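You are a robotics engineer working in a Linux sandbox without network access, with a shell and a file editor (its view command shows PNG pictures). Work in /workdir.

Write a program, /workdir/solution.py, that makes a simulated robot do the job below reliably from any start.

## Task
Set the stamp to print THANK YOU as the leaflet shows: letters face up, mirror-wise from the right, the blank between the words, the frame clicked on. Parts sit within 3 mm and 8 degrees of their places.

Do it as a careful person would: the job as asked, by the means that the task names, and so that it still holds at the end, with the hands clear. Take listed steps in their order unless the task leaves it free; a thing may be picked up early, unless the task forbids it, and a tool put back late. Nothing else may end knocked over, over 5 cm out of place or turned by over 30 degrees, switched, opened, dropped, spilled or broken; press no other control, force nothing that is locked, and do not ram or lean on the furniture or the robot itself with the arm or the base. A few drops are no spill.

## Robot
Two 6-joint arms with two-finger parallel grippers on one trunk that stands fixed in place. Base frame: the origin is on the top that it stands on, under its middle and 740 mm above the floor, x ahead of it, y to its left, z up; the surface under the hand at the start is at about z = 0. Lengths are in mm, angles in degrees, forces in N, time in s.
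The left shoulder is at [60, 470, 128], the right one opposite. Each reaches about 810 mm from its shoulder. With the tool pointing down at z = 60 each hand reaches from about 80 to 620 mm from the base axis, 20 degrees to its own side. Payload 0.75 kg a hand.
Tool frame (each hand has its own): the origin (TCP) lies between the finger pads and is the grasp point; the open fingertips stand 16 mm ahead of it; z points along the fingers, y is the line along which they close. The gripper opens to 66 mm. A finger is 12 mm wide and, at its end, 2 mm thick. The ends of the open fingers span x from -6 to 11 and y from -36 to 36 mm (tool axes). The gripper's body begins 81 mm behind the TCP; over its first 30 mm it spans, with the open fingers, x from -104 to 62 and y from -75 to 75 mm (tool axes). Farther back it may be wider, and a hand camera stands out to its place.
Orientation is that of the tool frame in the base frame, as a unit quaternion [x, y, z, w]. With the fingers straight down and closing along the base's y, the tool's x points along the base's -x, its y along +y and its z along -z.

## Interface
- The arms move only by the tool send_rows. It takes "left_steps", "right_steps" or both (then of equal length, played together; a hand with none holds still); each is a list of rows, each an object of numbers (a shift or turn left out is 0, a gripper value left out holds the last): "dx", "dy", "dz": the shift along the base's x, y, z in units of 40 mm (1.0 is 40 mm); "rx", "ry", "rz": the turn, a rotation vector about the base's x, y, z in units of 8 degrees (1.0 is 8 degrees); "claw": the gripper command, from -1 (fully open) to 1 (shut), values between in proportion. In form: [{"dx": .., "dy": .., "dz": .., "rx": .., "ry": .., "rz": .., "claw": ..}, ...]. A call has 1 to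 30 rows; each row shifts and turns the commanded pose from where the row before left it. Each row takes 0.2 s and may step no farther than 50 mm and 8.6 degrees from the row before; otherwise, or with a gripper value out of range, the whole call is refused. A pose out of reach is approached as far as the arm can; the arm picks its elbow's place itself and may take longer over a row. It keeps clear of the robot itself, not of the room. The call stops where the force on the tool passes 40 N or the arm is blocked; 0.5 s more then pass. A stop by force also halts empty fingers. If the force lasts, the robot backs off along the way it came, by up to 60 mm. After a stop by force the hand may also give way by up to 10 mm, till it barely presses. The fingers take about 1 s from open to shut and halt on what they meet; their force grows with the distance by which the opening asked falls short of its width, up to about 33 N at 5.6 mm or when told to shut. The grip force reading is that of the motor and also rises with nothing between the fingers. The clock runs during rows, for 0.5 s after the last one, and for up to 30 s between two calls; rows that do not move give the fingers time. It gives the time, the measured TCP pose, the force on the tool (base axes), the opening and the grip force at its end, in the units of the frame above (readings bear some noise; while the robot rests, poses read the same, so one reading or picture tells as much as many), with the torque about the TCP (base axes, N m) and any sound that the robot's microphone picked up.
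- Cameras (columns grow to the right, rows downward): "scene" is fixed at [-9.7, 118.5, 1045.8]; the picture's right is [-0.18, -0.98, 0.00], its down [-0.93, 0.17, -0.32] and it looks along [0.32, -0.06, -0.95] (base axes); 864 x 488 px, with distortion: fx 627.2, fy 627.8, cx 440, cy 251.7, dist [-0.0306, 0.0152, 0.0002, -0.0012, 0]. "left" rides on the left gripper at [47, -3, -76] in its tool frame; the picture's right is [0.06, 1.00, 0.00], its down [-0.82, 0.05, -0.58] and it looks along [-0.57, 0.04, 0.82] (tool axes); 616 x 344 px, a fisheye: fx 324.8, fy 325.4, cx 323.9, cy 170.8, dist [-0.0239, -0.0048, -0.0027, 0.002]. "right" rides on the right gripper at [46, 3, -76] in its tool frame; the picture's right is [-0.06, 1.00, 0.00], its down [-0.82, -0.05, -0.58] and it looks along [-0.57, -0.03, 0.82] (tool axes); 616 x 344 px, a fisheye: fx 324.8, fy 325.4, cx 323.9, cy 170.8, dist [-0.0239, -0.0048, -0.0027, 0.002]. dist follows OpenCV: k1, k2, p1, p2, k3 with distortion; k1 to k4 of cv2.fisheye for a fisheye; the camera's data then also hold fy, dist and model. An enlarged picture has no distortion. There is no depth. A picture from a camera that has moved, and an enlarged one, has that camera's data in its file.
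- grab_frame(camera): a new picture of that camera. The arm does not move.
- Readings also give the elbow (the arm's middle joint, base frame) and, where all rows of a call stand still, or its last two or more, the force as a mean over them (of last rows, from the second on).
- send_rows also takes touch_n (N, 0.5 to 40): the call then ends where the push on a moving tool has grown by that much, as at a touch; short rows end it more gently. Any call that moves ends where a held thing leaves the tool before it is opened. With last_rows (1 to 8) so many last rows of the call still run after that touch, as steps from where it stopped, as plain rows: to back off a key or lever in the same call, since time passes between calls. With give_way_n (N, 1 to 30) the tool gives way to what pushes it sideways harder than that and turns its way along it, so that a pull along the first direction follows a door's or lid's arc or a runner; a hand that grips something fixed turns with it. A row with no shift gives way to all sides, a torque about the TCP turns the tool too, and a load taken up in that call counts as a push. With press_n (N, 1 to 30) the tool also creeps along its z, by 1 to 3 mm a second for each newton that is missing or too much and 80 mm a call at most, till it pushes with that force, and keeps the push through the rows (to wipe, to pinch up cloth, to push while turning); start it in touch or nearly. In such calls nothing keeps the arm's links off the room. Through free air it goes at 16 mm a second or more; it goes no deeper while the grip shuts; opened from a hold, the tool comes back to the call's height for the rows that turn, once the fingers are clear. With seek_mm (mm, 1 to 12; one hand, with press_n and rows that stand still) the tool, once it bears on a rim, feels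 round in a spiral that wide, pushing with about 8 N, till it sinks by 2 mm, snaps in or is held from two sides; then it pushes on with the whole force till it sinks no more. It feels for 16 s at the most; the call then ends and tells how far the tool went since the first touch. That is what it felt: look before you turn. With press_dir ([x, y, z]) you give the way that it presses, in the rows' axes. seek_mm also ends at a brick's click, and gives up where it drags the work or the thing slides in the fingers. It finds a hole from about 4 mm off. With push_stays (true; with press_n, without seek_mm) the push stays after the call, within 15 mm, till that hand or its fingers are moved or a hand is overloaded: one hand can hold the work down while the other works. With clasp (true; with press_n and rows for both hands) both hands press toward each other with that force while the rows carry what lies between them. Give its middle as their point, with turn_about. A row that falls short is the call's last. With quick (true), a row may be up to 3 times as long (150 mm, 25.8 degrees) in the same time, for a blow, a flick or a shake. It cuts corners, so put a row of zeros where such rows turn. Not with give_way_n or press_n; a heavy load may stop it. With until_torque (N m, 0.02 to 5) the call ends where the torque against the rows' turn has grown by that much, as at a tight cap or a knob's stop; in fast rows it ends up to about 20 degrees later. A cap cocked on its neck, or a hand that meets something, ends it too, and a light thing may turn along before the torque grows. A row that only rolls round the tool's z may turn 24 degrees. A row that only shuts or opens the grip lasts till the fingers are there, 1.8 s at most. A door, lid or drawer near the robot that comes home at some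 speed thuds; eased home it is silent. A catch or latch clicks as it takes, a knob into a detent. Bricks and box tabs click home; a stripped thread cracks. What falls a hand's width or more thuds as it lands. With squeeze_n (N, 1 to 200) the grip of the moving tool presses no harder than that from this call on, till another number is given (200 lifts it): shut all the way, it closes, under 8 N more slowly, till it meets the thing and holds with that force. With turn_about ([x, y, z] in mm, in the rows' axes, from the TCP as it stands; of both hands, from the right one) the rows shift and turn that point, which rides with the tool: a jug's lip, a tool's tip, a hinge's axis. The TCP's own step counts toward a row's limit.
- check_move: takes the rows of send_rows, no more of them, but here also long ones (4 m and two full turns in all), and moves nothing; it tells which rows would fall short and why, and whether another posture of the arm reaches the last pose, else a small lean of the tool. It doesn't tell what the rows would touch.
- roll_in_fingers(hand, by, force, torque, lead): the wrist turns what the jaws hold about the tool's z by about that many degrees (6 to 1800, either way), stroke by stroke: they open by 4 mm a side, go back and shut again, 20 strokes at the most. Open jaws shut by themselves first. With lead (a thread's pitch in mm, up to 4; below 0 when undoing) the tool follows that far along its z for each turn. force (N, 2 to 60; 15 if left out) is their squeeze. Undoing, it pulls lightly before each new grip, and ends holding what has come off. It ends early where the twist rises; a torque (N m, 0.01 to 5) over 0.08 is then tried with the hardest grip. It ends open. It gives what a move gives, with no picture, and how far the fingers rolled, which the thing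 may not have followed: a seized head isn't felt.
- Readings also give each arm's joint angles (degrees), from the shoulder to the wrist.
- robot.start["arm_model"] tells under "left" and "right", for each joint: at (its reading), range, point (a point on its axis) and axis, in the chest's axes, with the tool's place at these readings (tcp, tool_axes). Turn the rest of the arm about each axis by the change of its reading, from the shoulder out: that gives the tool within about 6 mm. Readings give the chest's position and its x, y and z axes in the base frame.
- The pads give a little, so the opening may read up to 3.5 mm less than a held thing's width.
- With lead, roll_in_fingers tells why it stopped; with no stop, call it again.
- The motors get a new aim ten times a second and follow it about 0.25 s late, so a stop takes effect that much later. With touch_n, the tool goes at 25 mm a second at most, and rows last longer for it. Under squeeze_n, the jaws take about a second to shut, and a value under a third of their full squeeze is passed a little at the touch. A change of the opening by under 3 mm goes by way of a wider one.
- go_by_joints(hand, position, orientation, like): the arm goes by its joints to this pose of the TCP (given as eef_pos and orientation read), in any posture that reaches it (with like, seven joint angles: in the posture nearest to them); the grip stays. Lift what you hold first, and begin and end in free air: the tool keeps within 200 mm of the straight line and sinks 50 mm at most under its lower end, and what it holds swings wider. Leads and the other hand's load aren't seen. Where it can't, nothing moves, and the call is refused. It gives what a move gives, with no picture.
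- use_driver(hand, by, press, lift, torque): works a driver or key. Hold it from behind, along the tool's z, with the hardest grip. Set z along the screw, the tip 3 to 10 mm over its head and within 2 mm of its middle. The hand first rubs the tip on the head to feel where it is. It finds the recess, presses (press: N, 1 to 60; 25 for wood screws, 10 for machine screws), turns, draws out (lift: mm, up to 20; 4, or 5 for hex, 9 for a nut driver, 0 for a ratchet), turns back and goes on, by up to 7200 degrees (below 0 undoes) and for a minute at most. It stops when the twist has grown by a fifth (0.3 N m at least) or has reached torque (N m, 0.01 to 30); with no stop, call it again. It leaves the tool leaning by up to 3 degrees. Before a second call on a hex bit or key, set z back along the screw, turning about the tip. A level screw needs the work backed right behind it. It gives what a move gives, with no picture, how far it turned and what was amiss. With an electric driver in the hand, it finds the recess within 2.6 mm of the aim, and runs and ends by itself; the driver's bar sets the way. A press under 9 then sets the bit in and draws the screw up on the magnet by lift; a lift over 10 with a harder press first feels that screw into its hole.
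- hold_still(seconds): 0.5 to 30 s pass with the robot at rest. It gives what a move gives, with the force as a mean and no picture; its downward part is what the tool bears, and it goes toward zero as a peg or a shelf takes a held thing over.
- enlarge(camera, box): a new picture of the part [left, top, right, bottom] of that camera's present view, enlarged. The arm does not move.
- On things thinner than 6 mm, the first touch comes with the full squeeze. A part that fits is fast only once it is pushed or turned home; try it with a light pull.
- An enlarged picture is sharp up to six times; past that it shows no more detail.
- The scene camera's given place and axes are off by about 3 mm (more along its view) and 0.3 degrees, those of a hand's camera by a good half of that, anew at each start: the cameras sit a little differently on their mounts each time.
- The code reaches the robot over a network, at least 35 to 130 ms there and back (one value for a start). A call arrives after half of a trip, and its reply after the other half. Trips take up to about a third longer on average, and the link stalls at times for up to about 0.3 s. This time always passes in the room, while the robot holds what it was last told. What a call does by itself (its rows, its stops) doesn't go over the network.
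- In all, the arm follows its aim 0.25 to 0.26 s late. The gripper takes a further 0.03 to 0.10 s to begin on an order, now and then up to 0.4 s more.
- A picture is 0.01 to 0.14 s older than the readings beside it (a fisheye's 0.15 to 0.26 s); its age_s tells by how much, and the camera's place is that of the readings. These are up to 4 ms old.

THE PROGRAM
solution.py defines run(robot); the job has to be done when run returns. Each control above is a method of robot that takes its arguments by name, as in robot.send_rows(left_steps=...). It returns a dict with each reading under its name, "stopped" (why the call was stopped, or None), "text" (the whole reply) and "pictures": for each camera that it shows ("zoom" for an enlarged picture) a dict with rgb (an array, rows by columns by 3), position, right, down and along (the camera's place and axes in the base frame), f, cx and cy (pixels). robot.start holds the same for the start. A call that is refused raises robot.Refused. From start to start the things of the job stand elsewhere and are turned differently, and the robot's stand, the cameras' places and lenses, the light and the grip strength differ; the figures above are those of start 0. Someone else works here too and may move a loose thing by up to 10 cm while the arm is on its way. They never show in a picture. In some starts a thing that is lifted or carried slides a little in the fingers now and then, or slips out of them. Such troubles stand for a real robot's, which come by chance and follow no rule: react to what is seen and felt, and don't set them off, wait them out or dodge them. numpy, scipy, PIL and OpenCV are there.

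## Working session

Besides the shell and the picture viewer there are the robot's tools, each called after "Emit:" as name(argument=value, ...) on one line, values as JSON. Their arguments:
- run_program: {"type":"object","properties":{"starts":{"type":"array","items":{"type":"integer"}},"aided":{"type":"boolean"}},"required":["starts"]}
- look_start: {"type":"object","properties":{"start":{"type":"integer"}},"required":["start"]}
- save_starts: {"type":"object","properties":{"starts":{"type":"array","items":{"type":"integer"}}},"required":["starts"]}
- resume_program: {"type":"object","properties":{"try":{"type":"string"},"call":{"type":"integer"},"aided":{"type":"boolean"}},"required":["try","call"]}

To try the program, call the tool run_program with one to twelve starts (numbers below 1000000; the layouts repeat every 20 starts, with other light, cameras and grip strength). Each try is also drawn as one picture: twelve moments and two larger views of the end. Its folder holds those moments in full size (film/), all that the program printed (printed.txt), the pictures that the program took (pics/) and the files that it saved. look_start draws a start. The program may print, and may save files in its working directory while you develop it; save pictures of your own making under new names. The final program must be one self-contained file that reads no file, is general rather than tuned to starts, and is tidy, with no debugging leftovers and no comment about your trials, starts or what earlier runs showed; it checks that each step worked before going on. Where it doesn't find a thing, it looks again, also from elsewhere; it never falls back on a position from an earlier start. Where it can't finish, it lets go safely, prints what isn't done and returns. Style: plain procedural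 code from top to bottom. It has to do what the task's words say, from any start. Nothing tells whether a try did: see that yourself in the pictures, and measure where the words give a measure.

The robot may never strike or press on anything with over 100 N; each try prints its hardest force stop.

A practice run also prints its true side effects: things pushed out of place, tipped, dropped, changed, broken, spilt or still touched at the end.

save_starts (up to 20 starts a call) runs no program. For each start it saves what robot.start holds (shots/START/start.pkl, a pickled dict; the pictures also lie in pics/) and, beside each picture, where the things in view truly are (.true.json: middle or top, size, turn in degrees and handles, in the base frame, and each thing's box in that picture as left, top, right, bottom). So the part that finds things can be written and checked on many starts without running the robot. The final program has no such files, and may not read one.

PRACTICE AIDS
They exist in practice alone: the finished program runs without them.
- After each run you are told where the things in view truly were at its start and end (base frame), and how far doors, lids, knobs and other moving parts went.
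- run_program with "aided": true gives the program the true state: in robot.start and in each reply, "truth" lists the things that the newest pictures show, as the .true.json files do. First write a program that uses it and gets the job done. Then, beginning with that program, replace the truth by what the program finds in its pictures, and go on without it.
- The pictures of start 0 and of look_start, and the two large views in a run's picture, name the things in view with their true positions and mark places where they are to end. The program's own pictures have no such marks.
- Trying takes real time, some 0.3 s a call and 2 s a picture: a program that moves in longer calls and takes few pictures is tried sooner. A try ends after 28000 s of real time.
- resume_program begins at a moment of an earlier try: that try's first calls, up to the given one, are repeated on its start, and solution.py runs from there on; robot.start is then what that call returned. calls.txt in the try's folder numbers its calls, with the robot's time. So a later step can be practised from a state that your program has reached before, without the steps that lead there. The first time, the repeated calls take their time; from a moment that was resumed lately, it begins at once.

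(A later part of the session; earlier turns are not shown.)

```bash
cd /workdir; python3 -c "
import pickle, json, numpy as np
s=pickle.load(open('shots/0/start.pkl','rb'))
def show(d,ind=0):
    for k,v in d.items():
        if isinstance(v,dict): print(' '*ind,k); show(v,ind+2)
        elif isinstance(v,np.ndarray) and v.size>20: print(' '*ind,k,v.shape,v.dtype)
        else: print(' '*ind,k,repr(v))
show(s)
for i in range(20):
    T={}
    for c in ['scene','left','right']:
        for t in json.load(open(f'shots/{i}/pics/000_{c}.true.json'))['things']: T[t['name']]=t
    s=pickle.load(open(f'shots/{i}/start.pkl','rb'))
    print('---',i, s['left_eef_pos'], s['right_eef_pos'], s['pictures']['scene']['position'])
    for n,t in sorted(T.items()): print('  ',n,t['centre'],t['size'],t['yaw'],t['tilt'],t['foot_top_z'], {k:v for k,v in t.items() if k not in ('name','centre','size','yaw','tilt','foot_top_z','box')})
" > /tmp/o.txt; head -c 29000 /tmp/o.txt
```

```text
 stopped None
 text 'time_s: 0.0\nleft_eef_pos: [309.1, 171.9, 259.9]\nleft_orientation: [0.003, 1.0, 0.008, -0.007]\nleft_wrist_force: [-0.2, 0.0, 0.9]\nleft_torque: [0.02, 0.01, 0.04]\nleft_gripper_width: 66.0\nleft_grip_force: 0.0\nleft_joint angles: [50.1, 7.0, 0.0, 75.2, 0.0, 99.1, 49.8]\nleft_elbow: [120.9, 397.0, 419.1]\nright_eef_pos: [276.6, -77.9, 261.9]\nright_orientation: [-0.004, 1.0, -0.01, -0.006]\nright_wrist_force: [1.5, -0.3, 0.1]\nright_torque: [0.02, -0.01, -0.03]\nright_gripper_width: 66.0\nright_grip_force: 0.1\nright_joint angles: [61.0, 20.7, 0.0, 55.1, 0.1, 105.6, 60.5]\nright_elbow: [137.9, -328.9, 388.0]\nchest position: [-0.0, 0.1, 127.8]\nchest axes: [[1.0, 0.0004, 0.0], [-0.0004, 1.0, 0.0], [0.0, 0.0, 1.0]]'
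 time_s 0.0
 left_eef_pos [309.1, 171.9, 259.9]
 left_orientation [0.003, 1.0, 0.008, -0.007]
 left_wrist_force [-0.2, 0.0, 0.9]
 left_torque [0.02, 0.01, 0.04]
 left_gripper_width 66.0
 left_grip_force 0.0
 left_joint angles [50.1, 7.0, 0.0, 75.2, 0.0, 99.1, 49.8]
 left_elbow [120.9, 397.0, 419.1]
 right_eef_pos [276.6, -77.9, 261.9]
 right_orientation [-0.004, 1.0, -0.01, -0.006]
 right_wrist_force [1.5, -0.3, 0.1]
 right_torque [0.02, -0.01, -0.03]
 right_gripper_width 66.0
 right_grip_force 0.1
 right_joint angles [61.0, 20.7, 0.0, 55.1, 0.1, 105.6, 60.5]
 right_elbow [137.9, -328.9, 388.0]
 chest position [-0.0, 0.1, 127.8]
 chest axes [[1.0, 0.0004, 0.0], [-0.0004, 1.0, 0.0], [0.0, 0.0, 1.0]]
 pictures
   scene
     position array([  -9.7,  118.5, 1045.8])
     right array([-0.1799, -0.9837,  0.    ])
     down array([-0.931 ,  0.1703, -0.323 ])
     along array([ 0.3177, -0.0581, -0.9464])
     f 627.2
     cx 440.0
     cy 251.7
     fy 627.8
     dist array([-0.0306,  0.0152,  0.0002, -0.0012,  0.    ])
     model 'radial'
     age_s 0.034
     rgb (488, 864, 3) uint8
   right
     position array([230.9, -74.3, 337.7])
     right array([ 0.0498,  0.9986, -0.0195])
     down array([ 0.8235, -0.0301,  0.5666])
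     along array([ 0.5651, -0.0443, -0.8238])
     f 324.8
     cx 323.9
     cy 170.8
     fy 325.4
     dist array([-0.0239, -0.0048, -0.0027,  0.002 ])
     model 'fisheye'
     age_s 0.184
     rgb (344, 616, 3) uint8
   left
     position array([263.8, 167.6, 336.1])
     right array([-0.0558,  0.9982,  0.0176])
     down array([0.8243, 0.0361, 0.5649])
     along array([ 0.5633,  0.0461, -0.8249])
     f 324.8
     cx 323.9
     cy 170.8
     fy 325.4
     dist array([-0.0239, -0.0048, -0.0027,  0.002 ])
     model 'fisheye'
     age_s 0.218
     rgb (344, 616, 3) uint8
 arm_model
   left
     at [50.1, 6.99, 0.0, 75.15, 0.04, 99.1, 49.77]
     range [[-175.0, 175.0], [-104.0, 70.0], [0.0, 0.0], [2.0, 178.0], [-175.0, 175.0], [-105.0, 126.0], [-175.0, 175.0]]
     point [[60.0, 470.0, -48.0], [60.0, 470.0, 0.0], [60.0, 470.0, 0.0], [121.3, 396.7, 290.6], [248.4, 244.7, 317.9], [311.9, 168.7, 331.6], [310.4, 170.4, 226.9]]
     axis [[0.0, 0.0, -1.0], [0.7672, 0.6414, 0.0], [0.0, 0.0, 0.0], [0.7672, 0.6414, 0.0], [-0.6354, 0.76, -0.1367], [0.7672, 0.6414, -0.0008], [0.0145, -0.0162, 0.9998]]
     slides [False, False, False, False, False, False, False]
     tcp [309.1, 171.9, 131.9]
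     tool_axes [[-0.9999, 0.0049, 0.0138], [0.0051, 0.9999, 0.0161], [-0.0137, 0.0162, -0.9998]]
   right
     at [61.04, 20.66, 0.0, 55.1, 0.07, 105.57, 60.53]
     range [[-175.0, 175.0], [-104.0, 70.0], [0.0, 0.0], [2.0, 178.0], [-175.0, 175.0], [-105.0, 126.0], [-175.0, 175.0]]
     point [[60.0, -470.0, -48.0], [60.0, -470.0, 0.0], [60.0, -470.0, 0.0], [138.2, -328.6, 259.7], [232.1, -159.0, 308.9], [279.0, -74.2, 333.5], [277.7, -76.2, 228.8]]
     axis [[0.0, 0.0, 1.0], [-0.875, 0.4841, 0.0], [0.0, 0.0, 0.0], [-0.875, 0.4841, 0.0], [0.4692, 0.8481, 0.246], [-0.8752, 0.4838, 0.0012], [-0.0123, -0.0197, -0.9997]]
     slides [False, False, False, False, False, False, False]
     tcp [276.6, -78.1, 133.8]
     tool_axes [[-0.9999, -0.0085, 0.0117], [-0.0087, 0.9998, -0.0196], [-0.0115, -0.0197, -0.9997]]
--- 0 [309.1, 171.9, 259.9] [276.6, -77.9, 261.9] [  -9.7  118.5 1045.8]
   blank spacer block [280.0, 16.0, 22.0] [14.0, 21.0, 26.0] -100.0 0 [9.0, 35.0] {}
   letter a block [433.0, -15.0, 24.0] [14.0, 21.0, 29.0] -4.0 0 [9.0, 38.0] {}
   letter e block [275.0, -285.0, 24.0] [14.0, 21.0, 29.0] -84.0 0 [9.0, 38.0] {}
   letter h block [311.0, 344.0, 15.0] [14.0, 21.0, 29.0] 133.0 0 [0.0, 29.0] {}
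   letter holder [239.0, -110.0, 25.0] [216.0, 68.0, 32.0] -7.0 0 [9.0, 41.0] {}
   letter k block [356.0, -318.0, 24.0] [14.0, 21.0, 29.0] -60.0 0 [9.0, 38.0] {}
   letter l block [340.0, -235.0, 24.0] [14.0, 21.0, 29.0] 94.0 0 [9.0, 38.0] {}
   letter n block [317.0, 85.0, 24.0] [14.0, 21.0, 29.0] -31.0 0 [9.0, 38.0] {}
   letter o block [459.0, 20.0, 24.0] [14.0, 21.0, 29.0] 100.0 0 [9.0, 38.0] {}
   letter s block [275.0, 235.0, 24.0] [14.0, 21.0, 29.0] -99.0 0 [9.0, 38.0] {}
   letter t block [463.0, -369.0, 15.0] [14.0, 21.0, 29.0] -177.0 0 [0.0, 29.0] {}
   letter u block [237.0, 192.0, 24.0] [14.0, 21.0, 29.0] -34.0 0 [9.0, 38.0] {}
   letter y block [482.0, -88.0, 7.0] [14.0, 21.0, 29.0] 157.0 90 [0.0, 14.0] {}
   retaining frame [385.0, -25.0, 20.0] [208.0, 40.0, 6.0] -90.0 0 [17.0, 23.0] {}
   stamp leaflet [618.0, -96.0, 133.0] [420.0, 193.0, 265.0] -89.0 0 [0.0, 265.0] {}
   stamp project board [340.0, -25.0, 9.0] [620.0, 240.0, 17.0] -90.0 0 [0.0, 17.0] {}
--- 1 [397.2, 264.1, 223.9] [339.8, -89.4, 222.5] [  88.8   51.6 1029.8]
   blank spacer block [228.0, 226.0, 22.0] [14.0, 21.0, 26.0] 43.0 0 [9.0, 35.0] {}
   letter a block [149.0, -73.0, 15.0] [14.0, 21.0, 29.0] 24.0 0 [0.0, 29.0] {}
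   letter e block [275.0, -285.0, 24.0] [14.0, 21.0, 29.0] -84.0 0 [9.0, 38.0] {}
   letter h block [299.0, 152.0, 24.0] [14.0, 21.0, 29.0] -168.0 0 [9.0, 38.0] {}
   letter holder [192.0, 35.0, 23.0] [216.0, 68.0, 32.0] 21.0 4 [0.0, 47.0] {}
   letter k block [429.0, -238.0, 24.0] [14.0, 21.0, 29.0] 175.0 0 [9.0, 38.0] {}
   letter l block [340.0, -235.0, 24.0] [14.0, 21.0, 29.0] 94.0 0 [9.0, 38.0] {}
   letter n block [374.0, 156.0, 24.0] [14.0, 21.0, 29.0] 142.0 0 [9.0, 38.0] {}
   letter o block [234.0, -185.0, 24.0] [14.0, 21.0, 29.0] -62.0 0 [9.0, 38.0] {}
   letter s block [275.0, 235.0, 24.0] [14.0, 21.0, 29.0] -99.0 0 [9.0, 38.0] {}
   letter t block [159.0, -288.0, 15.0] [14.0, 21.0, 29.0] -122.0 0 [0.0, 29.0] {}
   letter u block [417.0, 241.0, 24.0] [14.0, 21.0, 29.0] -129.0 0 [9.0, 38.0] {}
   letter y block [281.0, -117.0, 24.0] [14.0, 21.0, 29.0] 171.0 0 [9.0, 38.0] {}
   retaining frame [385.0, -25.0, 20.0] [208.0, 40.0, 6.0] -90.0 0 [17.0, 23.0] {}
   stamp leaflet [601.0, 71.0, 133.0] [420.0, 193.0, 265.0] -92.0 0 [0.0, 265.0] {}
   stamp project board [340.0, -25.0, 9.0] [620.0, 240.0, 17.0] -90.0 0 [0.0, 17.0] {}
--- 2 [298.4, 191.0, 267.6] [279.7, -66.0, 248.5] [-486.3  710.7  856.5]
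   blank spacer block [236.0, 323.0, 13.0] [14.0, 21.0, 26.0] -130.0 0 [0.0, 26.0] {}
   letter a block [238.0, -160.0, 24.0] [14.0, 21.0, 29.0] 171.0 0 [9.0, 38.0] {}
   letter e block [275.0, -285.0, 24.0] [14.0, 21.0, 29.0] -84.0 0 [9.0, 38.0] {}
   letter h block [340.0, 226.0, 24.0] [14.0, 21.0, 29.0] 66.0 0 [9.0, 38.0] {}
   letter holder [233.0, -55.0, 25.0] [216.0, 68.0, 32.0] 18.0 0 [9.0, 41.0] {}
   letter k block [314.0, -379.0, 15.0] [14.0, 21.0, 29.0] -148.0 0 [0.0, 29.0] {}
   letter l block [340.0, -235.0, 24.0] [14.0, 21.0, 29.0] 94.0 0 [9.0, 38.0] {}
   letter n block [173.0, 78.0, 7.0] [14.0, 21.0, 29.0] -35.0 90 [0.0, 14.0] {}
   letter o block [431.0, -198.0, 24.0] [14.0, 21.0, 29.0] -109.0 0 [9.0, 38.0] {}
   letter s block [275.0, 235.0, 24.0] [14.0, 21.0, 29.0] -99.0 0 [9.0, 38.0] {}
   letter t block [243.0, -249.0, 24.0] [14.0, 21.0, 29.0] -97.0 0 [9.0, 38.0] {}
   letter u block [360.0, 131.0, 24.0] [14.0, 21.0, 29.0] -6.0 0 [9.0, 38.0] {}
   letter y block [296.0, -162.0, 24.0] [14.0, 21.0, 29.0] 30.0 0 [9.0, 38.0] {}
   retaining frame [385.0, -25.0, 20.0] [208.0, 40.0, 6.0] -90.0 0 [17.0, 23.0] {}
   stamp leaflet [609.0, -88.0, 133.0] [420.0, 193.0, 265.0] -88.0 0 [0.0, 265.0] {}
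   stamp project board [340.0, -25.0, 9.0] [620.0, 240.0, 17.0] -90.0 0 [0.0, 17.0] {}
--- 3 [318.6, 154.0, 277.3] [316.4, -154.3, 223.5] [-266.9  583.3  360.2]
   blank spacer block [376.0, 239.0, 22.0] [14.0, 21.0, 26.0] -118.0 0 [9.0, 35.0] {}
   letter a block [379.0, -227.0, 24.0] [14.0, 21.0, 29.0] -177.0 0 [9.0, 38.0] {}
   letter e block [281.0, -297.0, 24.0] [14.0, 21.0, 29.0] -84.0 0 [9.0, 38.0] {}
   letter h block [192.0, -54.0, 7.0] [14.0, 21.0, 29.0] 52.0 90 [0.0, 14.0] {}
   letter holder [243.0, 44.0, 25.0] [216.0, 68.0, 32.0] 170.0 0 [9.0, 41.0] {}
   letter k block [453.0, -3.0, 24.0] [14.0, 21.0, 29.0] -52.0 0 [9.0, 38.0] {}
   letter l block [345.0, -247.0, 24.0] [14.0, 21.0, 29.0] 94.0 0 [9.0, 38.0] {}
   letter n block [412.0, 94.0, 24.0] [14.0, 21.0, 29.0] 43.0 0 [9.0, 38.0] {}
   letter o block [183.0, -218.0, 10.0] [14.0, 21.0, 29.0] -93.0 100 [-3.0, 23.0] {}
   letter s block [277.0, 223.0, 24.0] [14.0, 21.0, 29.0] -99.0 0 [9.0, 38.0] {}
   letter t block [383.0, -297.0, 24.0] [14.0, 21.0, 29.0] -45.0 0 [9.0, 38.0] {}
   letter u block [228.0, -136.0, 24.0] [14.0, 21.0, 29.0] -125.0 0 [9.0, 38.0] {}
   letter y block [168.0, 170.0, 15.0] [14.0, 21.0, 29.0] -128.0 0 [0.0, 29.0] {}
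   retaining frame [389.0, -36.0, 20.0] [208.0, 40.0, 6.0] -90.0 0 [17.0, 23.0] {}
   stamp leaflet [587.0, -19.0, 133.0] [420.0, 193.0, 265.0] -92.0 0 [0.0, 265.0] {}
   stamp project board [344.0, -37.0, 9.0] [620.0, 240.0, 17.0] -90.0 0 [0.0, 17.0] {}
--- 4 [323.6, 142.2, 255.7] [321.1, -145.7, 275.8] [  22.7   38.7 1037.2]
   blank spacer block [187.0, -75.0, 13.0] [14.0, 21.0, 26.0] 134.0 0 [0.0, 26.0] {}
   letter a block [377.0, -182.0, 24.0] [14.0, 21.0, 29.0] 171.0 0 [9.0, 38.0] {}
   letter e block [275.0, -285.0, 24.0] [14.0, 21.0, 29.0] -84.0 0 [9.0, 38.0] {}
   letter h block [392.0, 157.0, 24.0] [14.0, 21.0, 29.0] -157.0 0 [9.0, 38.0] {}
   letter holder [282.0, -25.0, 25.0] [216.0, 68.0, 32.0] -90.0 0 [9.0, 41.0] {}
   letter k block [448.0, -222.0, 24.0] [14.0, 21.0, 29.0] 164.0 0 [9.0, 38.0] {}
   letter l block [340.0, -235.0, 24.0] [14.0, 21.0, 29.0] 94.0 0 [9.0, 38.0] {}
   letter n block [177.0, 215.0, 15.0] [14.0, 21.0, 29.0] 122.0 0 [0.0, 29.0] {}
   letter o block [449.0, -155.0, 24.0] [14.0, 21.0, 29.0] -166.0 0 [9.0, 38.0] {}
   letter s block [275.0, 235.0, 24.0] [14.0, 21.0, 29.0] -99.0 0 [9.0, 38.0] {}
   letter t block [88.0, -111.0, 15.0] [14.0, 21.0, 29.0] -133.0 0 [0.0, 29.0] {}
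   letter u block [360.0, 308.0, 15.0] [14.0, 21.0, 29.0] 33.0 0 [0.0, 29.0] {}
   letter y block [182.0, 42.0, 10.0] [14.0, 21.0, 29.0] 90.0 100 [-3.0, 23.0] {}
   retaining frame [385.0, -25.0, 20.0] [208.0, 40.0, 6.0] -90.0 0 [17.0, 23.0] {}
   stamp leaflet [608.0, -91.0, 133.0] [420.0, 193.0, 265.0] -92.0 0 [0.0, 265.0] {}
   stamp project board [340.0, -25.0, 9.0] [620.0, 240.0, 17.0] -90.0 0 [0.0, 17.0] {}
--- 5 [292.7, 198.9, 263.3] [342.9, -75.9, 222.0] [ -13.5 -246.1 1000.2]
   blank spacer block [149.0, -16.0, 13.0] [14.0, 21.0, 26.0] -160.0 0 [0.0, 26.0] {}
   letter a block [424.0, -374.0, 15.0] [14.0, 21.0, 29.0] 13.0 0 [0.0, 29.0] {}
   letter e block [275.0, -285.0, 24.0] [14.0, 21.0, 29.0] -84.0 0 [9.0, 38.0] {}
   letter h block [381.0, 109.0, 24.0] [14.0, 21.0, 29.0] 101.0 0 [9.0, 38.0] {}
   letter holder [221.0, -100.0, 25.0] [216.0, 68.0, 32.0] -11.0 0 [9.0, 41.0] {}
   letter k block [221.0, -198.0, 24.0] [14.0, 21.0, 29.0] 105.0 0 [9.0, 38.0] {}
   letter l block [340.0, -235.0, 24.0] [14.0, 21.0, 29.0] 94.0 0 [9.0, 38.0] {}
   letter n block [295.0, 180.0, 24.0] [14.0, 21.0, 29.0] 147.0 0 [9.0, 38.0] {}
   letter o block [226.0, 132.0, 24.0] [14.0, 21.0, 29.0] -143.0 0 [9.0, 38.0] {}
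   letter s block [275.0, 235.0, 24.0] [14.0, 21.0, 29.0] -99.0 0 [9.0, 38.0] {}
   letter t block [326.0, -364.0, 15.0] [14.0, 21.0, 29.0] 69.0 0 [0.0, 29.0] {}
   letter u block [251.0, 171.0, 24.0] [14.0, 21.0, 29.0] -101.0 0 [9.0, 38.0] {}
   letter y block [451.0, 131.0, 24.0] [14.0, 21.0, 29.0] 144.0 0 [9.0, 38.0] {}
   retaining frame [385.0, -25.0, 20.0] [208.0, 40.0, 6.0] -90.0 0 [17.0, 23.0] {}
   stamp leaflet [609.0, -114.0, 133.0] [420.0, 193.0, 265.0] -94.0 0 [0.0, 265.0] {}
   stamp project board [340.0, -25.0, 9.0] [620.0, 240.0, 17.0] -90.0 0 [0.0, 17.0] {}
--- 6 [327.1, 133.6, 257.7] [338.1, -96.9, 221.4] [-271.1  714.7 1067.1]
   blank spacer block [370.0, 306.0, 13.0] [14.0, 21.0, 26.0] -90.0 0 [0.0, 26.0] {}
   letter a block [452.0, -189.0, 24.0] [14.0, 21.0, 29.0] -117.0 0 [9.0, 38.0] {}
   letter e block [275.0, -285.0, 24.0] [14.0, 21.0, 29.0] -84.0 0 [9.0, 38.0] {}
   letter h block [123.0, 84.0, 15.0] [14.0, 21.0, 29.0] 177.0 0 [0.0, 29.0] {}
   letter holder [282.0, -25.0, 25.0] [216.0, 68.0, 32.0] -90.0 0 [9.0, 41.0] {}
   letter k block [339.0, -196.0, 24.0] [14.0, 21.0, 29.0] 110.0 0 [9.0, 38.0] {}
   letter l block [340.0, -235.0, 24.0] [14.0, 21.0, 29.0] 94.0 0 [9.0, 38.0] {}
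   letter n block [450.0, 97.0, 24.0] [14.0, 21.0, 29.0] -163.0 0 [9.0, 38.0] {}
   letter o block [317.0, -305.0, 24.0] [14.0, 21.0, 29.0] -29.0 0 [9.0, 38.0] {}
   letter s block [275.0, 235.0, 24.0] [14.0, 21.0, 29.0] -99.0 0 [9.0, 38.0] {}
   letter t block [161.0, -58.0, 15.0] [14.0, 21.0, 29.0] -11.0 0 [0.0, 29.0] {}
   letter u block [111.0, -9.0, 15.0] [14.0, 21.0, 29.0] -147.0 0 [0.0, 29.0] {}
   letter y block [151.0, -5.0, 15.0] [14.0, 21.0, 29.0] -156.0 0 [0.0, 29.0] {}
   retaining frame [385.0, -25.0, 20.0] [208.0, 40.0, 6.0] -90.0 0 [17.0, 23.0] {}
   stamp leaflet [590.0, 82.0, 133.0] [420.0, 193.0, 265.0] -93.0 0 [0.0, 265.0] {}
   stamp project board [340.0, -25.0, 9.0] [620.0, 240.0, 17.0] -90.0 0 [0.0, 17.0] {}
--- 7 [387.0, 262.8, 223.4] [342.8, -78.4, 222.2] [ -36.6  163.  1027.5]
   blank spacer block [415.0, 327.0, 10.0] [14.0, 21.0, 26.0] 158.0 102 [-3.0, 23.0] {}
   letter a block [301.0, -203.0, 24.0] [14.0, 21.0, 29.0] -102.0 0 [9.0, 38.0] {}
   letter e block [275.0, -285.0, 24.0] [14.0, 21.0, 29.0] -84.0 0 [9.0, 38.0] {}
   letter h block [232.0, 175.0, 24.0] [14.0, 21.0, 29.0] -27.0 0 [9.0, 38.0] {}
   letter holder [194.0, -63.0, 23.0] [216.0, 68.0, 32.0] -172.0 4 [0.0, 47.0] {}
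   letter k block [454.0, -73.0, 24.0] [14.0, 21.0, 29.0] 157.0 0 [9.0, 38.0] {}
   letter l block [340.0, -235.0, 24.0] [14.0, 21.0, 29.0] 94.0 0 [9.0, 38.0] {}
   letter n block [379.0, 167.0, 24.0] [14.0, 21.0, 29.0] 21.0 0 [9.0, 38.0] {}
   letter o block [430.0, -135.0, 24.0] [14.0, 21.0, 29.0] -37.0 0 [9.0, 38.0] {}
   letter s block [275.0, 235.0, 24.0] [14.0, 21.0, 29.0] -99.0 0 [9.0, 38.0] {}
   letter t block [414.0, -360.0, 15.0] [14.0, 21.0, 29.0] -151.0 0 [0.0, 29.0] {}
   letter u block [179.0, 238.0, 10.0] [14.0, 21.0, 29.0] 61.0 100 [-3.0, 23.0] {}
   letter y block [192.0, 52.0, 15.0] [14.0, 21.0, 29.0] 3.0 0 [0.0, 29.0] {}
   retaining frame [385.0, -25.0, 20.0] [208.0, 40.0, 6.0] -90.0 0 [17.0, 23.0] {}
   stamp leaflet [589.0, -77.0, 133.0] [420.0, 193.0, 265.0] -88.0 0 [0.0, 265.0] {}
   stamp project board [340.0, -25.0, 9.0] [620.0, 240.0, 17.0] -90.0 0 [0.0, 17.0] {}
--- 8 [359.4, 213.1, 223.8] [336.9, -102.0, 255.0] [  66.7 -321.  1031.8]
   blank spacer block [74.0, 206.0, 13.0] [14.0, 21.0, 26.0] -26.0 0 [0.0, 26.0] {}
   letter a block [423.0, -328.0, 24.0] [14.0, 21.0, 29.0] 152.0 0 [9.0, 38.0] {}
   letter e block [275.0, -285.0, 24.0] [14.0, 21.0, 29.0] -84.0 0 [9.0, 38.0] {}
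   letter h block [222.0, 180.0, 24.0] [14.0, 21.0, 29.0] -144.0 0 [9.0, 38.0] {}
   letter holder [203.0, -56.0, 24.0] [216.0, 68.0, 32.0] -148.0 4 [0.0, 48.0] {}
   letter k block [382.0, -365.0, 15.0] [14.0, 21.0, 29.0] 139.0 0 [0.0, 29.0] {}
   letter l block [340.0, -235.0, 24.0] [14.0, 21.0, 29.0] 94.0 0 [9.0, 38.0] {}
   letter n block [306.0, 316.0, 15.0] [14.0, 21.0, 29.0] 166.0 0 [0.0, 29.0] {}
   letter o block [418.0, -260.0, 24.0] [14.0, 21.0, 29.0] -162.0 0 [9.0, 38.0] {}
   letter s block [275.0, 235.0, 24.0] [14.0, 21.0, 29.0] -99.0 0 [9.0, 38.0] {}
   letter t block [447.0, -195.0, 24.0] [14.0, 21.0, 29.0] -158.0 0 [9.0, 38.0] {}
   letter u block [443.0, 188.0, 24.0] [14.0, 21.0, 29.0] 125.0 0 [9.0, 38.0] {}
   letter y block [355.0, 145.0, 24.0] [14.0, 21.0, 29.0] -58.0 0 [9.0, 38.0] {}
   retaining frame [385.0, -25.0, 20.0] [208.0, 40.0, 6.0] -90.0 0 [17.0, 23.0] {}
   stamp leaflet [623.0, 7.0, 133.0] [420.0, 193.0, 265.0] -90.0 0 [0.0, 265.0] {}
   stamp project board [340.0, -25.0, 9.0] [620.0, 240.0, 17.0] -90.0 0 [0.0, 17.0] {}
--- 9 [380.0, 342.6, 285.1] [280.8, -60.2, 267.1] [-109.3  380.2 1353.5]
   blank spacer block [413.0, 318.0, 13.0] [14.0, 21.0, 26.0] 54.0 0 [0.0, 26.0] {}
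   letter a block [154.0, -87.0, 15.0] [14.0, 21.0, 29.0] 119.0 0 [0.0, 29.0] {}
   letter e block [275.0, -285.0, 24.0] [14.0, 21.0, 29.0] -84.0 0 [9.0, 38.0] {}
   letter h block [379.0, 209.0, 24.0] [14.0, 21.0, 29.0] -21.0 0 [9.0, 38.0] {}
   letter holder [282.0, -25.0, 25.0] [216.0, 68.0, 32.0] -90.0 0 [9.0, 41.0] {}
   letter k block [450.0, -90.0, 24.0] [14.0, 21.0, 29.0] 49.0 0 [9.0, 38.0] {}
   letter l block [340.0, -235.0, 24.0] [14.0, 21.0, 29.0] 94.0 0 [9.0, 38.0] {}
   letter n block [210.0, 193.0, 15.0] [14.0, 21.0, 29.0] 13.0 0 [0.0, 29.0] {}
   letter o block [114.0, -85.0, 15.0] [14.0, 21.0, 29.0] -106.0 0 [0.0, 29.0] {}
   letter s block [275.0, 235.0, 24.0] [14.0, 21.0, 29.0] -99.0 0 [9.0, 38.0] {}
   letter t block [431.0, 37.0, 24.0] [14.0, 21.0, 29.0] -165.0 0 [9.0, 38.0] {}
   letter u block [209.0, 236.0, 15.0] [14.0, 21.0, 29.0] -175.0 0 [0.0, 29.0] {}
   letter y block [156.0, 150.0, 15.0] [14.0, 21.0, 29.0] 18.0 0 [0.0, 29.0] {}
   retaining frame [385.0, -25.0, 20.0] [208.0, 40.0, 6.0] -90.0 0 [17.0, 23.0] {}
   stamp leaflet [592.0, -60.0, 133.0] [420.0, 193.0, 265.0] -92.0 0 [0.0, 265.0] {}
   stamp project board [340.0, -25.0, 9.0] [620.0, 240.0, 17.0] -90.0 0 [0.0, 17.0] {}
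--- 10 [302.2, 185.1, 259.7] [280.0, -63.9, 262.0] [  18.4  -14.2 1033.6]
   blank spacer block [413.0, 126.0, 22.0] [14.0, 21.0, 26.0] 173.0 0 [9.0, 35.0] {}
   letter a block [186.0, -149.0, 7.0] [14.0, 21.0, 29.0] 85.0 90 [0.0, 14.0] {}
   letter e block [275.0, -285.0, 24.0] [14.0, 21.0, 29.0] -84.0 0 [9.0, 38.0] {}
   letter h block [211.0, 39.0, 15.0] [14.0, 21.0, 29.0] -172.0 0 [0.0, 29.0] {}
   letter holder [282.0, -25.0, 25.0] [216.0, 68.0, 32.0] -90.0 0 [9.0, 41.0] {}
   letter k block [424.0, -286.0, 24.0] [14.0, 21.0, 29.0] 101.0 0 [9.0, 38.0] {}
   letter l block [340.0, -235.0, 24.0] [14.0, 21.0, 29.0] 94.0 0 [9.0, 38.0] {}
   letter n block [227.0, 171.0, 24.0] [14.0, 21.0, 29.0] 143.0 0 [9.0, 38.0] {}
   letter o block [135.0, 54.0, 15.0] [14.0, 21.0, 29.0] -165.0 0 [0.0, 29.0] {}
   letter s block [275.0, 235.0, 24.0] [14.0, 21.0, 29.0] -99.0 0 [9.0, 38.0] {}
   letter t block [357.0, -371.0, 15.0] [14.0, 21.0, 29.0] -127.0 0 [0.0, 29.0] {}
   letter u block [337.0, 301.0, 15.0] [14.0, 21.0, 29.0] 75.0 0 [0.0, 29.0] {}
   letter y block [148.0, -20.0, 15.0] [14.0, 21.0, 29.0] -93.0 0 [0.0, 29.0] {}
   retaining frame [385.0, -25.0, 20.0] [208.0, 40.0, 6.0] -90.0 0 [17.0, 23.0] {}
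   stamp leaflet [607.0, -5.0, 133.0] [420.0, 193.0, 265.0] -84.0 0 [0.0, 265.0] {}
   stamp project board [340.0, -25.0, 9.0] [620.0, 240.0, 17.0] -90.0 0 [0.0, 17.0] {}
--- 11 [390.3, 326.2, 223.5] [344.3, -70.3, 221.1] [  13.3  114.4 1013.1]
   blank spacer block [199.0, 123.0, 7.0] [14.0, 21.0, 26.0] 115.0 90 [0.0, 14.0] {}
   letter a block [135.0, 10.0, 15.0] [14.0, 21.0, 29.0] 73.0 0 [0.0, 29.0] {}
   letter e block [274.0, -270.0, 24.0] [14.0, 21.0, 29.0] -84.0 0 [9.0, 38.0] {}
   letter h block [426.0, 288.0, 24.0] [14.0, 21.0, 29.0] -62.0 0 [9.0, 38.0] {}
   letter holder [283.0, -10.0, 25.0] [216.0, 68.0, 32.0] -90.0 0 [9.0, 41.0] {}
   letter k block [115.0, -203.0, 15.0] [14.0, 21.0, 29.0] 65.0 0 [0.0, 29.0] {}
   letter l block [340.0, -220.0, 24.0] [14.0, 21.0, 29.0] 94.0 0 [9.0, 38.0] {}
   letter n block [393.0, 254.0, 24.0] [14.0, 21.0, 29.0] 89.0 0 [9.0, 38.0] {}
   letter o block [190.0, 36.0, 7.0] [14.0, 21.0, 29.0] 162.0 90 [0.0, 14.0] {}
   letter s block [279.0, 250.0, 24.0] [14.0, 21.0, 29.0] -99.0 0 [9.0, 38.0] {}
   letter t block [451.0, 118.0, 24.0] [14.0, 21.0, 29.0] -12.0 0 [9.0, 38.0] {}
   letter u block [432.0, 230.0, 24.0] [14.0, 21.0, 29.0] -176.0 0 [9.0, 38.0] {}
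   letter y block [244.0, -147.0, 24.0] [14.0, 21.0, 29.0] 177.0 0 [9.0, 38.0] {}
   retaining frame [386.0, -11.0, 20.0] [208.0, 40.0, 6.0] -90.0 0 [17.0, 23.0] {}
   stamp leaflet [588.0, -73.0, 133.0] [420.0, 193.0, 265.0] -91.0 0 [0.0, 265.0] {}
   stamp project board [341.0, -10.0, 9.0] [620.0, 240.0, 17.0] -90.0 0 [0.0, 17.0] {}
--- 12 [400.1, 391.3, 245.4] [287.5, -0.2, 221.7] [-201.5 -159.5 1354.6]
   blank spacer block [374.0, 338.0, 13.0] [14.0, 21.0, 26.0] 104.0 0 [0.0, 26.0] {}
   letter a block [189.0, -334.0, 15.0] [14.0, 21.0, 29.0] 29.0 0 [0.0, 29.0] {}
   letter e block [275.0, -285.0, 24.0] [14.0, 21.0, 29.0] -84.0 0 [9.0, 38.0] {}
   letter h block [306.0, 183.0, 24.0] [14.0, 21.0, 29.0] 36.0 0 [9.0, 38.0] {}
   letter holder [177.0, 2.0, 22.0] [216.0, 68.0, 32.0] 132.0 4 [0.0, 45.0] {}
   letter k block [289.0, -323.0, 24.0] [14.0, 21.0, 29.0] -172.0 0 [9.0, 38.0] {}
   letter l block [340.0, -235.0, 24.0] [14.0, 21.0, 29.0] 94.0 0 [9.0, 38.0] {}
   letter n block [370.0, 274.0, 24.0] [14.0, 21.0, 29.0] 118.0 0 [9.0, 38.0] {}
   letter o block [324.0, -21.0, 24.0] [14.0, 21.0, 29.0] 12.0 0 [9.0, 38.0] {}
   letter s block [275.0, 235.0, 24.0] [14.0, 21.0, 29.0] -99.0 0 [9.0, 38.0] {}
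   letter t block [370.0, 138.0, 24.0] [14.0, 21.0, 29.0] -9.0 0 [9.0, 38.0] {}
   letter u block [221.0, 229.0, 24.0] [14.0, 21.0, 29.0] -92.0 0 [9.0, 38.0] {}
   letter y block [438.0, -54.0, 24.0] [14.0, 21.0, 29.0] 14.0 0 [9.0, 38.0] {}
   retaining frame [385.0, -25.0, 20.0] [208.0, 40.0, 6.0] -90.0 0 [17.0, 23.0] {}
   stamp leaflet [593.0, -141.0, 133.0] [420.0, 193.0, 265.0] -90.0 0 [0.0, 265.0] {}
   stamp project board [340.0, -25.0, 9.0] [620.0, 240.0, 17.0] -90.0 0 [0.0, 17.0] {}
--- 13 [324.2, 140.9, 270.2] [335.2, -108.2, 223.1] [ -73.8   29.6 1052.6]
   blank spacer block [149.0, 231.0, 13.0] [14.0, 21.0, 26.0] -15.0 0 [0.0, 26.0] {}
   letter a block [412.0, -189.0, 24.0] [14.0, 21.0, 29.0] 89.0 0 [9.0, 38.0] {}
   letter e block [275.0, -285.0, 24.0] [14.0, 21.0, 29.0] -84.0 0 [9.0, 38.0] {}
   letter h block [89.0, 103.0, 15.0] [14.0, 21.0, 29.0] -103.0 0 [0.0, 29.0] {}
   letter holder [239.0, -98.0, 25.0] [216.0, 68.0, 32.0] -178.0 0 [9.0, 41.0] {}
   letter k block [195.0, -10.0, 7.0] [14.0, 21.0, 29.0] -76.0 90 [0.0, 14.0] {}
   letter l block [340.0, -235.0, 24.0] [14.0, 21.0, 29.0] 94.0 0 [9.0, 38.0] {}
   letter n block [361.0, 211.0, 24.0] [14.0, 21.0, 29.0] -138.0 0 [9.0, 38.0] {}
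   letter o block [435.0, -231.0, 24.0] [14.0, 21.0, 29.0] 22.0 0 [9.0, 38.0] {}
   letter s block [275.0, 235.0, 24.0] [14.0, 21.0, 29.0] -99.0 0 [9.0, 38.0] {}
   letter t block [399.0, -264.0, 24.0] [14.0, 21.0, 29.0] 47.0 0 [9.0, 38.0] {}
   letter u block [304.0, 128.0, 24.0] [14.0, 21.0, 29.0] 72.0 0 [9.0, 38.0] {}
   letter y block [445.0, 163.0, 24.0] [14.0, 21.0, 29.0] -87.0 0 [9.0, 38.0] {}
   retaining frame [385.0, -25.0, 20.0] [208.0, 40.0, 6.0] -90.0 0 [17.0, 23.0] {}
   stamp leaflet [605.0, 90.0, 133.0] [420.0, 193.0, 265.0] -97.0 0 [0.0, 265.0] {}
   stamp project board [340.0, -25.0, 9.0] [620.0, 240.0, 17.0] -90.0 0 [0.0, 17.0] {}
--- 14 [381.3, 234.3, 223.2] [336.4, -100.8, 222.2] [  84.4   90.6 1006. ]
   blank spacer block [441.0, 141.0, 22.0] [14.0, 21.0, 26.0] -73.0 0 [9.0, 35.0] {}
   letter a block [235.0, -296.0, 24.0] [14.0, 21.0, 29.0] -9.0 0 [9.0, 38.0] {}
   letter e block [275.0, -285.0, 24.0] [14.0, 21.0, 29.0] -84.0 0 [9.0, 38.0] {}
   letter h block [373.0, 305.0, 7.0] [14.0, 21.0, 29.0] 23.0 90 [0.0, 14.0] {}
   letter holder [282.0, -25.0, 25.0] [216.0, 68.0, 32.0] -90.0 0 [9.0, 41.0] {}
   letter k block [412.0, -235.0, 24.0] [14.0, 21.0, 29.0] 158.0 0 [9.0, 38.0] {}
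   letter l block [340.0, -235.0, 24.0] [14.0, 21.0, 29.0] 94.0 0 [9.0, 38.0] {}
   letter n block [336.0, 234.0, 24.0] [14.0, 21.0, 29.0] -64.0 0 [9.0, 38.0] {}
   letter o block [435.0, -127.0, 24.0] [14.0, 21.0, 29.0] 158.0 0 [9.0, 38.0] {}
   letter s block [275.0, 235.0, 24.0] [14.0, 21.0, 29.0] -99.0 0 [9.0, 38.0] {}
   letter t block [383.0, 118.0, 24.0] [14.0, 21.0, 29.0] -64.0 0 [9.0, 38.0] {}
   letter u block [206.0, 174.0, 15.0] [14.0, 21.0, 29.0] -113.0 0 [0.0, 29.0] {}
   letter y block [167.0, -9.0, 15.0] [14.0, 21.0, 29.0] -102.0 0 [0.0, 29.0] {}
   retaining frame [385.0, -25.0, 20.0] [208.0, 40.0, 6.0] -90.0 0 [17.0, 23.0] {}
   stamp leaflet [599.0, -122.0, 133.0] [420.0, 193.0, 265.0] -89.0 0 [0.0, 265.0] {}
   stamp project board [340.0, -25.0, 9.0] [620.0, 240.0, 17.0] -90.0 0 [0.0, 17.0] {}
--- 15 [331.2, 122.7, 222.8] [316.1, -155.9, 223.7] [-231.6    3.4 1296.6]
   blank spacer block [405.0, 291.0, 22.0] [14.0, 21.0, 26.0] 106.0 0 [9.0, 35.0] {}
   letter a block [221.0, -172.0, 24.0] [14.0, 21.0, 29.0] 154.0 0 [9.0, 38.0] {}
   letter e block [270.0, -274.0, 24.0] [14.0, 21.0, 29.0] -85.0 0 [9.0, 38.0] {}
   letter h block [267.0, -135.0, 24.0] [14.0, 21.0, 29.0] -105.0 0 [9.0, 38.0] {}
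   letter holder [213.0, 35.0, 24.0] [216.0, 68.0, 32.0] 0.0 5 [0.0, 49.0] {}
   letter k block [413.0, -171.0, 24.0] [14.0, 21.0, 29.0] 141.0 0 [9.0, 38.0] {}
   letter l block [336.0, -226.0, 24.0] [14.0, 21.0, 29.0] 93.0 0 [9.0, 38.0] {}
   letter n block [437.0, 116.0, 24.0] [14.0, 21.0, 29.0] 8.0 0 [9.0, 38.0] {}
   letter o block [174.0, -233.0, 10.0] [14.0, 21.0, 29.0] -91.0 100 [-3.0, 23.0] {}
   letter s block [282.0, 246.0, 24.0] [14.0, 21.0, 29.0] -100.0 0 [9.0, 38.0] {}
   letter t block [392.0, 117.0, 24.0] [14.0, 21.0, 29.0] 114.0 0 [9.0, 38.0] {}
   letter u block [432.0, -38.0, 24.0] [14.0, 21.0, 29.0] 14.0 0 [9.0, 38.0] {}
   letter y block [256.0, -66.0, 24.0] [14.0, 21.0, 29.0] 13.0 0 [9.0, 38.0] {}
   retaining frame [386.0, -17.0, 20.0] [208.0, 40.0, 6.0] -91.0 0 [17.0, 23.0] {}
   stamp leaflet [606.0, 60.0, 133.0] [420.0, 193.0, 265.0] -83.0 0 [0.0, 265.0] {}
   stamp project board [341.0, -16.0, 9.0] [620.0, 240.0, 17.0] -91.0 0 [0.0, 17.0] {}
--- 16 [335.7, 107.5, 222.9] [320.7, -145.0, 223.7] [ 35.6 181.4 977.7]
   blank spacer block [445.0, 52.0, 22.0] [14.0, 21.0, 26.0] -77.0 0 [9.0, 35.0] {}
   letter a block [447.0, -90.0, 24.0] [14.0, 21.0, 29.0] -52.0 0 [9.0, 38.0] {}
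   letter e block [275.0, -285.0, 24.0] [14.0, 21.0, 29.0] -84.0 0 [9.0, 38.0] {}
   letter h block [255.0, 90.0, 24.0] [14.0, 21.0, 29.0] 175.0 0 [9.0, 38.0] {}
   letter holder [216.0, -32.0, 25.0] [216.0, 68.0, 32.0] -6.0 5 [0.0, 50.0] {}
   letter k block [378.0, -309.0, 24.0] [14.0, 21.0, 29.0] -84.0 0 [9.0, 38.0] {}
   letter l block [340.0, -235.0, 24.0] [14.0, 21.0, 29.0] 94.0 0 [9.0, 38.0] {}
   letter n block [268.0, 280.0, 24.0] [14.0, 21.0, 29.0] -115.0 0 [9.0, 38.0] {}
   letter o block [261.0, -373.0, 15.0] [14.0, 21.0, 29.0] 79.0 0 [0.0, 29.0] {}
   letter s block [275.0, 235.0, 24.0] [14.0, 21.0, 29.0] -99.0 0 [9.0, 38.0] {}
   letter t block [179.0, -122.0, 15.0] [14.0, 21.0, 29.0] -145.0 0 [0.0, 29.0] {}
   letter u block [373.0, 160.0, 24.0] [14.0, 21.0, 29.0] -21.0 0 [9.0, 38.0] {}
   letter y block [393.0, 221.0, 24.0] [14.0, 21.0, 29.0] 99.0 0 [9.0, 38.0] {}
   retaining frame [385.0, -25.0, 20.0] [208.0, 40.0, 6.0] -90.0 0 [17.0, 23.0] {}
   stamp leaflet [614.0, -31.0, 133.0] [420.0, 193.0, 265.0] -94.0 0 [0.0, 265.0] {}
   stamp project board [340.0, -25.0, 9.0] [620.0, 240.0, 17.0] -90.0 0 [0.0, 17.0] {}
--- 17 [360.4, 211.3, 223.8] [339.6, -90.0, 222.8] [ -88.3   44.4 1015.6]
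   blank spacer block [339.0, 347.0, 13.0] [14.0, 21.0, 26.0] 173.0 0 [0.0, 26.0] {}
   letter a block [437.0, -247.0, 24.0] [14.0, 21.0, 29.0] 123.0 0 [9.0, 38.0] {}
   letter e block [277.0, -295.0, 24.0] [14.0, 21.0, 29.0] -84.0 0 [9.0, 38.0] {}
   letter h block [227.0, 162.0, 24.0] [14.0, 21.0, 29.0] 19.0 0 [9.0, 38.0] {}
   letter holder [269.0, -118.0, 25.0] [216.0, 68.0, 32.0] -96.0 0 [9.0, 41.0] {}
   letter k block [229.0, 20.0, 24.0] [14.0, 21.0, 29.0] -115.0 0 [9.0, 38.0] {}
   letter l block [341.0, -245.0, 24.0] [14.0, 21.0, 29.0] 94.0 0 [9.0, 38.0] {}
   letter n block [428.0, 217.0, 24.0] [14.0, 21.0, 29.0] -74.0 0 [9.0, 38.0] {}
   letter o block [236.0, -333.0, 24.0] [14.0, 21.0, 29.0] -44.0 0 [9.0, 38.0] {}
   letter s block [272.0, 225.0, 24.0] [14.0, 21.0, 29.0] -99.0 0 [9.0, 38.0] {}
   letter t block [190.0, -169.0, 15.0] [14.0, 21.0, 29.0] 161.0 0 [0.0, 29.0] {}
   letter u block [457.0, -60.0, 24.0] [14.0, 21.0, 29.0] 46.0 0 [9.0, 38.0] {}
   letter y block [425.0, 133.0, 24.0] [14.0, 21.0, 29.0] -79.0 0 [9.0, 38.0] {}
   retaining frame [385.0, -34.0, 20.0] [208.0, 40.0, 6.0] -90.0 0 [17.0, 23.0] {}
   stamp leaflet [623.0, -37.0, 133.0] [420.0, 193.0, 265.0] -88.0 0 [0.0, 265.0] {}
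   stamp project board [340.0, -35.0, 9.0] [620.0, 240.0, 17.0] -90.0 0 [0.0, 1
```

View /workdir/shots/0/pics/000_scene.png

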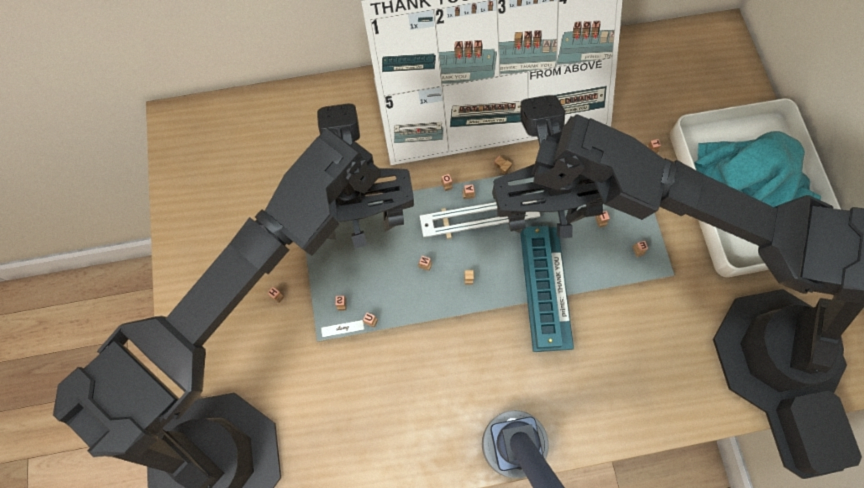

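```bash
cd /workdir; tail -n 40 /tmp/o.txt; mkdir -p v; python3 -c "
import cv2, numpy as np
for g in range(5):
    ims=[cv2.imread(f'shots/{i}/pics/000_scene.png') for i in range(g*4,g*4+4)]
    print([i.shape for i in ims])
    cv2.imwrite(f'v/m{g}.png',np.vstack([np.hstack(ims[:2]),np.hstack(ims[2:])]))
"
```

```text
   letter t block [190.0, -169.0, 15.0] [14.0, 21.0, 29.0] 161.0 0 [0.0, 29.0] {}
   letter u block [457.0, -60.0, 24.0] [14.0, 21.0, 29.0] 46.0 0 [9.0, 38.0] {}
   letter y block [425.0, 133.0, 24.0] [14.0, 21.0, 29.0] -79.0 0 [9.0, 38.0] {}
   retaining frame [385.0, -34.0, 20.0] [208.0, 40.0, 6.0] -90.0 0 [17.0, 23.0] {}
   stamp leaflet [623.0, -37.0, 133.0] [420.0, 193.0, 265.0] -88.0 0 [0.0, 265.0] {}
   stamp project board [340.0, -35.0, 9.0] [620.0, 240.0, 17.0] -90.0 0 [0.0, 17.0] {}
--- 18 [325.4, 136.1, 223.0] [322.3, -140.9, 223.4] [-218.   388.5  795.8]
   blank spacer block [338.0, 349.0, 13.0] [14.0, 21.0, 26.0] -96.0 0 [0.0, 26.0] {}
   letter a block [286.0, -367.0, 7.0] [14.0, 21.0, 29.0] -1.0 90 [0.0, 14.0] {}
   letter e block [275.0, -285.0, 24.0] [14.0, 21.0, 29.0] -84.0 0 [9.0, 38.0] {}
   letter h block [434.0, 28.0, 24.0] [14.0, 21.0, 29.0] -109.0 0 [9.0, 38.0] {}
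   letter holder [217.0, -21.0, 25.0] [216.0, 68.0, 32.0] -123.0 0 [9.0, 41.0] {}
   letter k block [95.0, -146.0, 15.0] [14.0, 21.0, 29.0] -138.0 0 [0.0, 29.0] {}
   letter l block [340.0, -235.0, 24.0] [14.0, 21.0, 29.0] 94.0 0 [9.0, 38.0] {}
   letter n block [432.0, 98.0, 24.0] [14.0, 21.0, 29.0] 166.0 0 [9.0, 38.0] {}
   letter o block [274.0, -234.0, 24.0] [14.0, 21.0, 29.0] 133.0 0 [9.0, 38.0] {}
   letter s block [275.0, 235.0, 24.0] [14.0, 21.0, 29.0] -99.0 0 [9.0, 38.0] {}
   letter t block [207.0, -322.0, 15.0] [14.0, 21.0, 29.0] -98.0 0 [0.0, 29.0] {}
   letter u block [393.0, 141.0, 24.0] [14.0, 21.0, 29.0] -154.0 0 [9.0, 38.0] {}
   letter y block [190.0, 138.0, 15.0] [14.0, 21.0, 29.0] -90.0 0 [0.0, 29.0] {}
   retaining frame [385.0, -25.0, 20.0] [208.0, 40.0, 6.0] -90.0 0 [17.0, 23.0] {}
   stamp leaflet [615.0, -91.0, 133.0] [420.0, 193.0, 265.0] -87.0 0 [0.0, 265.0] {}
   stamp project board [340.0, -25.0, 9.0] [620.0, 240.0, 17.0] -90.0 0 [0.0, 17.0] {}
--- 19 [298.7, 190.8, 276.1] [277.8, -72.8, 258.0] [-141.6   59.1 1007.1]
   blank spacer block [418.0, 305.0, 7.0] [14.0, 21.0, 26.0] -124.0 90 [0.0, 14.0] {}
   letter a block [375.0, -171.0, 24.0] [14.0, 21.0, 29.0] -48.0 0 [9.0, 38.0] {}
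   letter e block [275.0, -285.0, 24.0] [14.0, 21.0, 29.0] -84.0 0 [9.0, 38.0] {}
   letter h block [125.0, 220.0, 15.0] [14.0, 21.0, 29.0] 159.0 0 [0.0, 29.0] {}
   letter holder [282.0, -25.0, 25.0] [216.0, 68.0, 32.0] -90.0 0 [9.0, 41.0] {}
   letter k block [434.0, 27.0, 24.0] [14.0, 21.0, 29.0] 152.0 0 [9.0, 38.0] {}
   letter l block [340.0, -235.0, 24.0] [14.0, 21.0, 29.0] 94.0 0 [9.0, 38.0] {}
   letter n block [196.0, 133.0, 7.0] [14.0, 21.0, 29.0] -112.0 90 [0.0, 14.0] {}
   letter o block [451.0, -146.0, 24.0] [14.0, 21.0, 29.0] 57.0 0 [9.0, 38.0] {}
   letter s block [275.0, 235.0, 24.0] [14.0, 21.0, 29.0] -99.0 0 [9.0, 38.0] {}
   letter t block [208.0, -47.0, 15.0] [14.0, 21.0, 29.0] 168.0 0 [0.0, 29.0] {}
   letter u block [338.0, 321.0, 15.0] [14.0, 21.0, 29.0] 99.0 0 [0.0, 29.0] {}
   letter y block [427.0, 245.0, 24.0] [14.0, 21.0, 29.0] 13.0 0 [9.0, 38.0] {}
   retaining frame [385.0, -25.0, 20.0] [208.0, 40.0, 6.0] -90.0 0 [17.0, 23.0] {}
   stamp leaflet [609.0, -29.0, 133.0] [420.0, 193.0, 265.0] -87.0 0 [0.0, 265.0] {}
   stamp project board [340.0, -25.0, 9.0] [620.0, 240.0, 17.0] -90.0 0 [0.0, 17.0] {}
[(488, 864, 3), (488, 864, 3), (488, 864, 3), (488, 864, 3)]
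[(488, 864, 3), (488, 864, 3), (488, 864, 3), (488, 864, 3)]
[(488, 864, 3), (488, 864, 3), (488, 864, 3), (488, 864, 3)]
[(488, 864, 3), (488, 864, 3), (488, 864, 3), (488, 864, 3)]
[(488, 864, 3), (488, 864, 3), (488, 864, 3), (488, 864, 3)]
```

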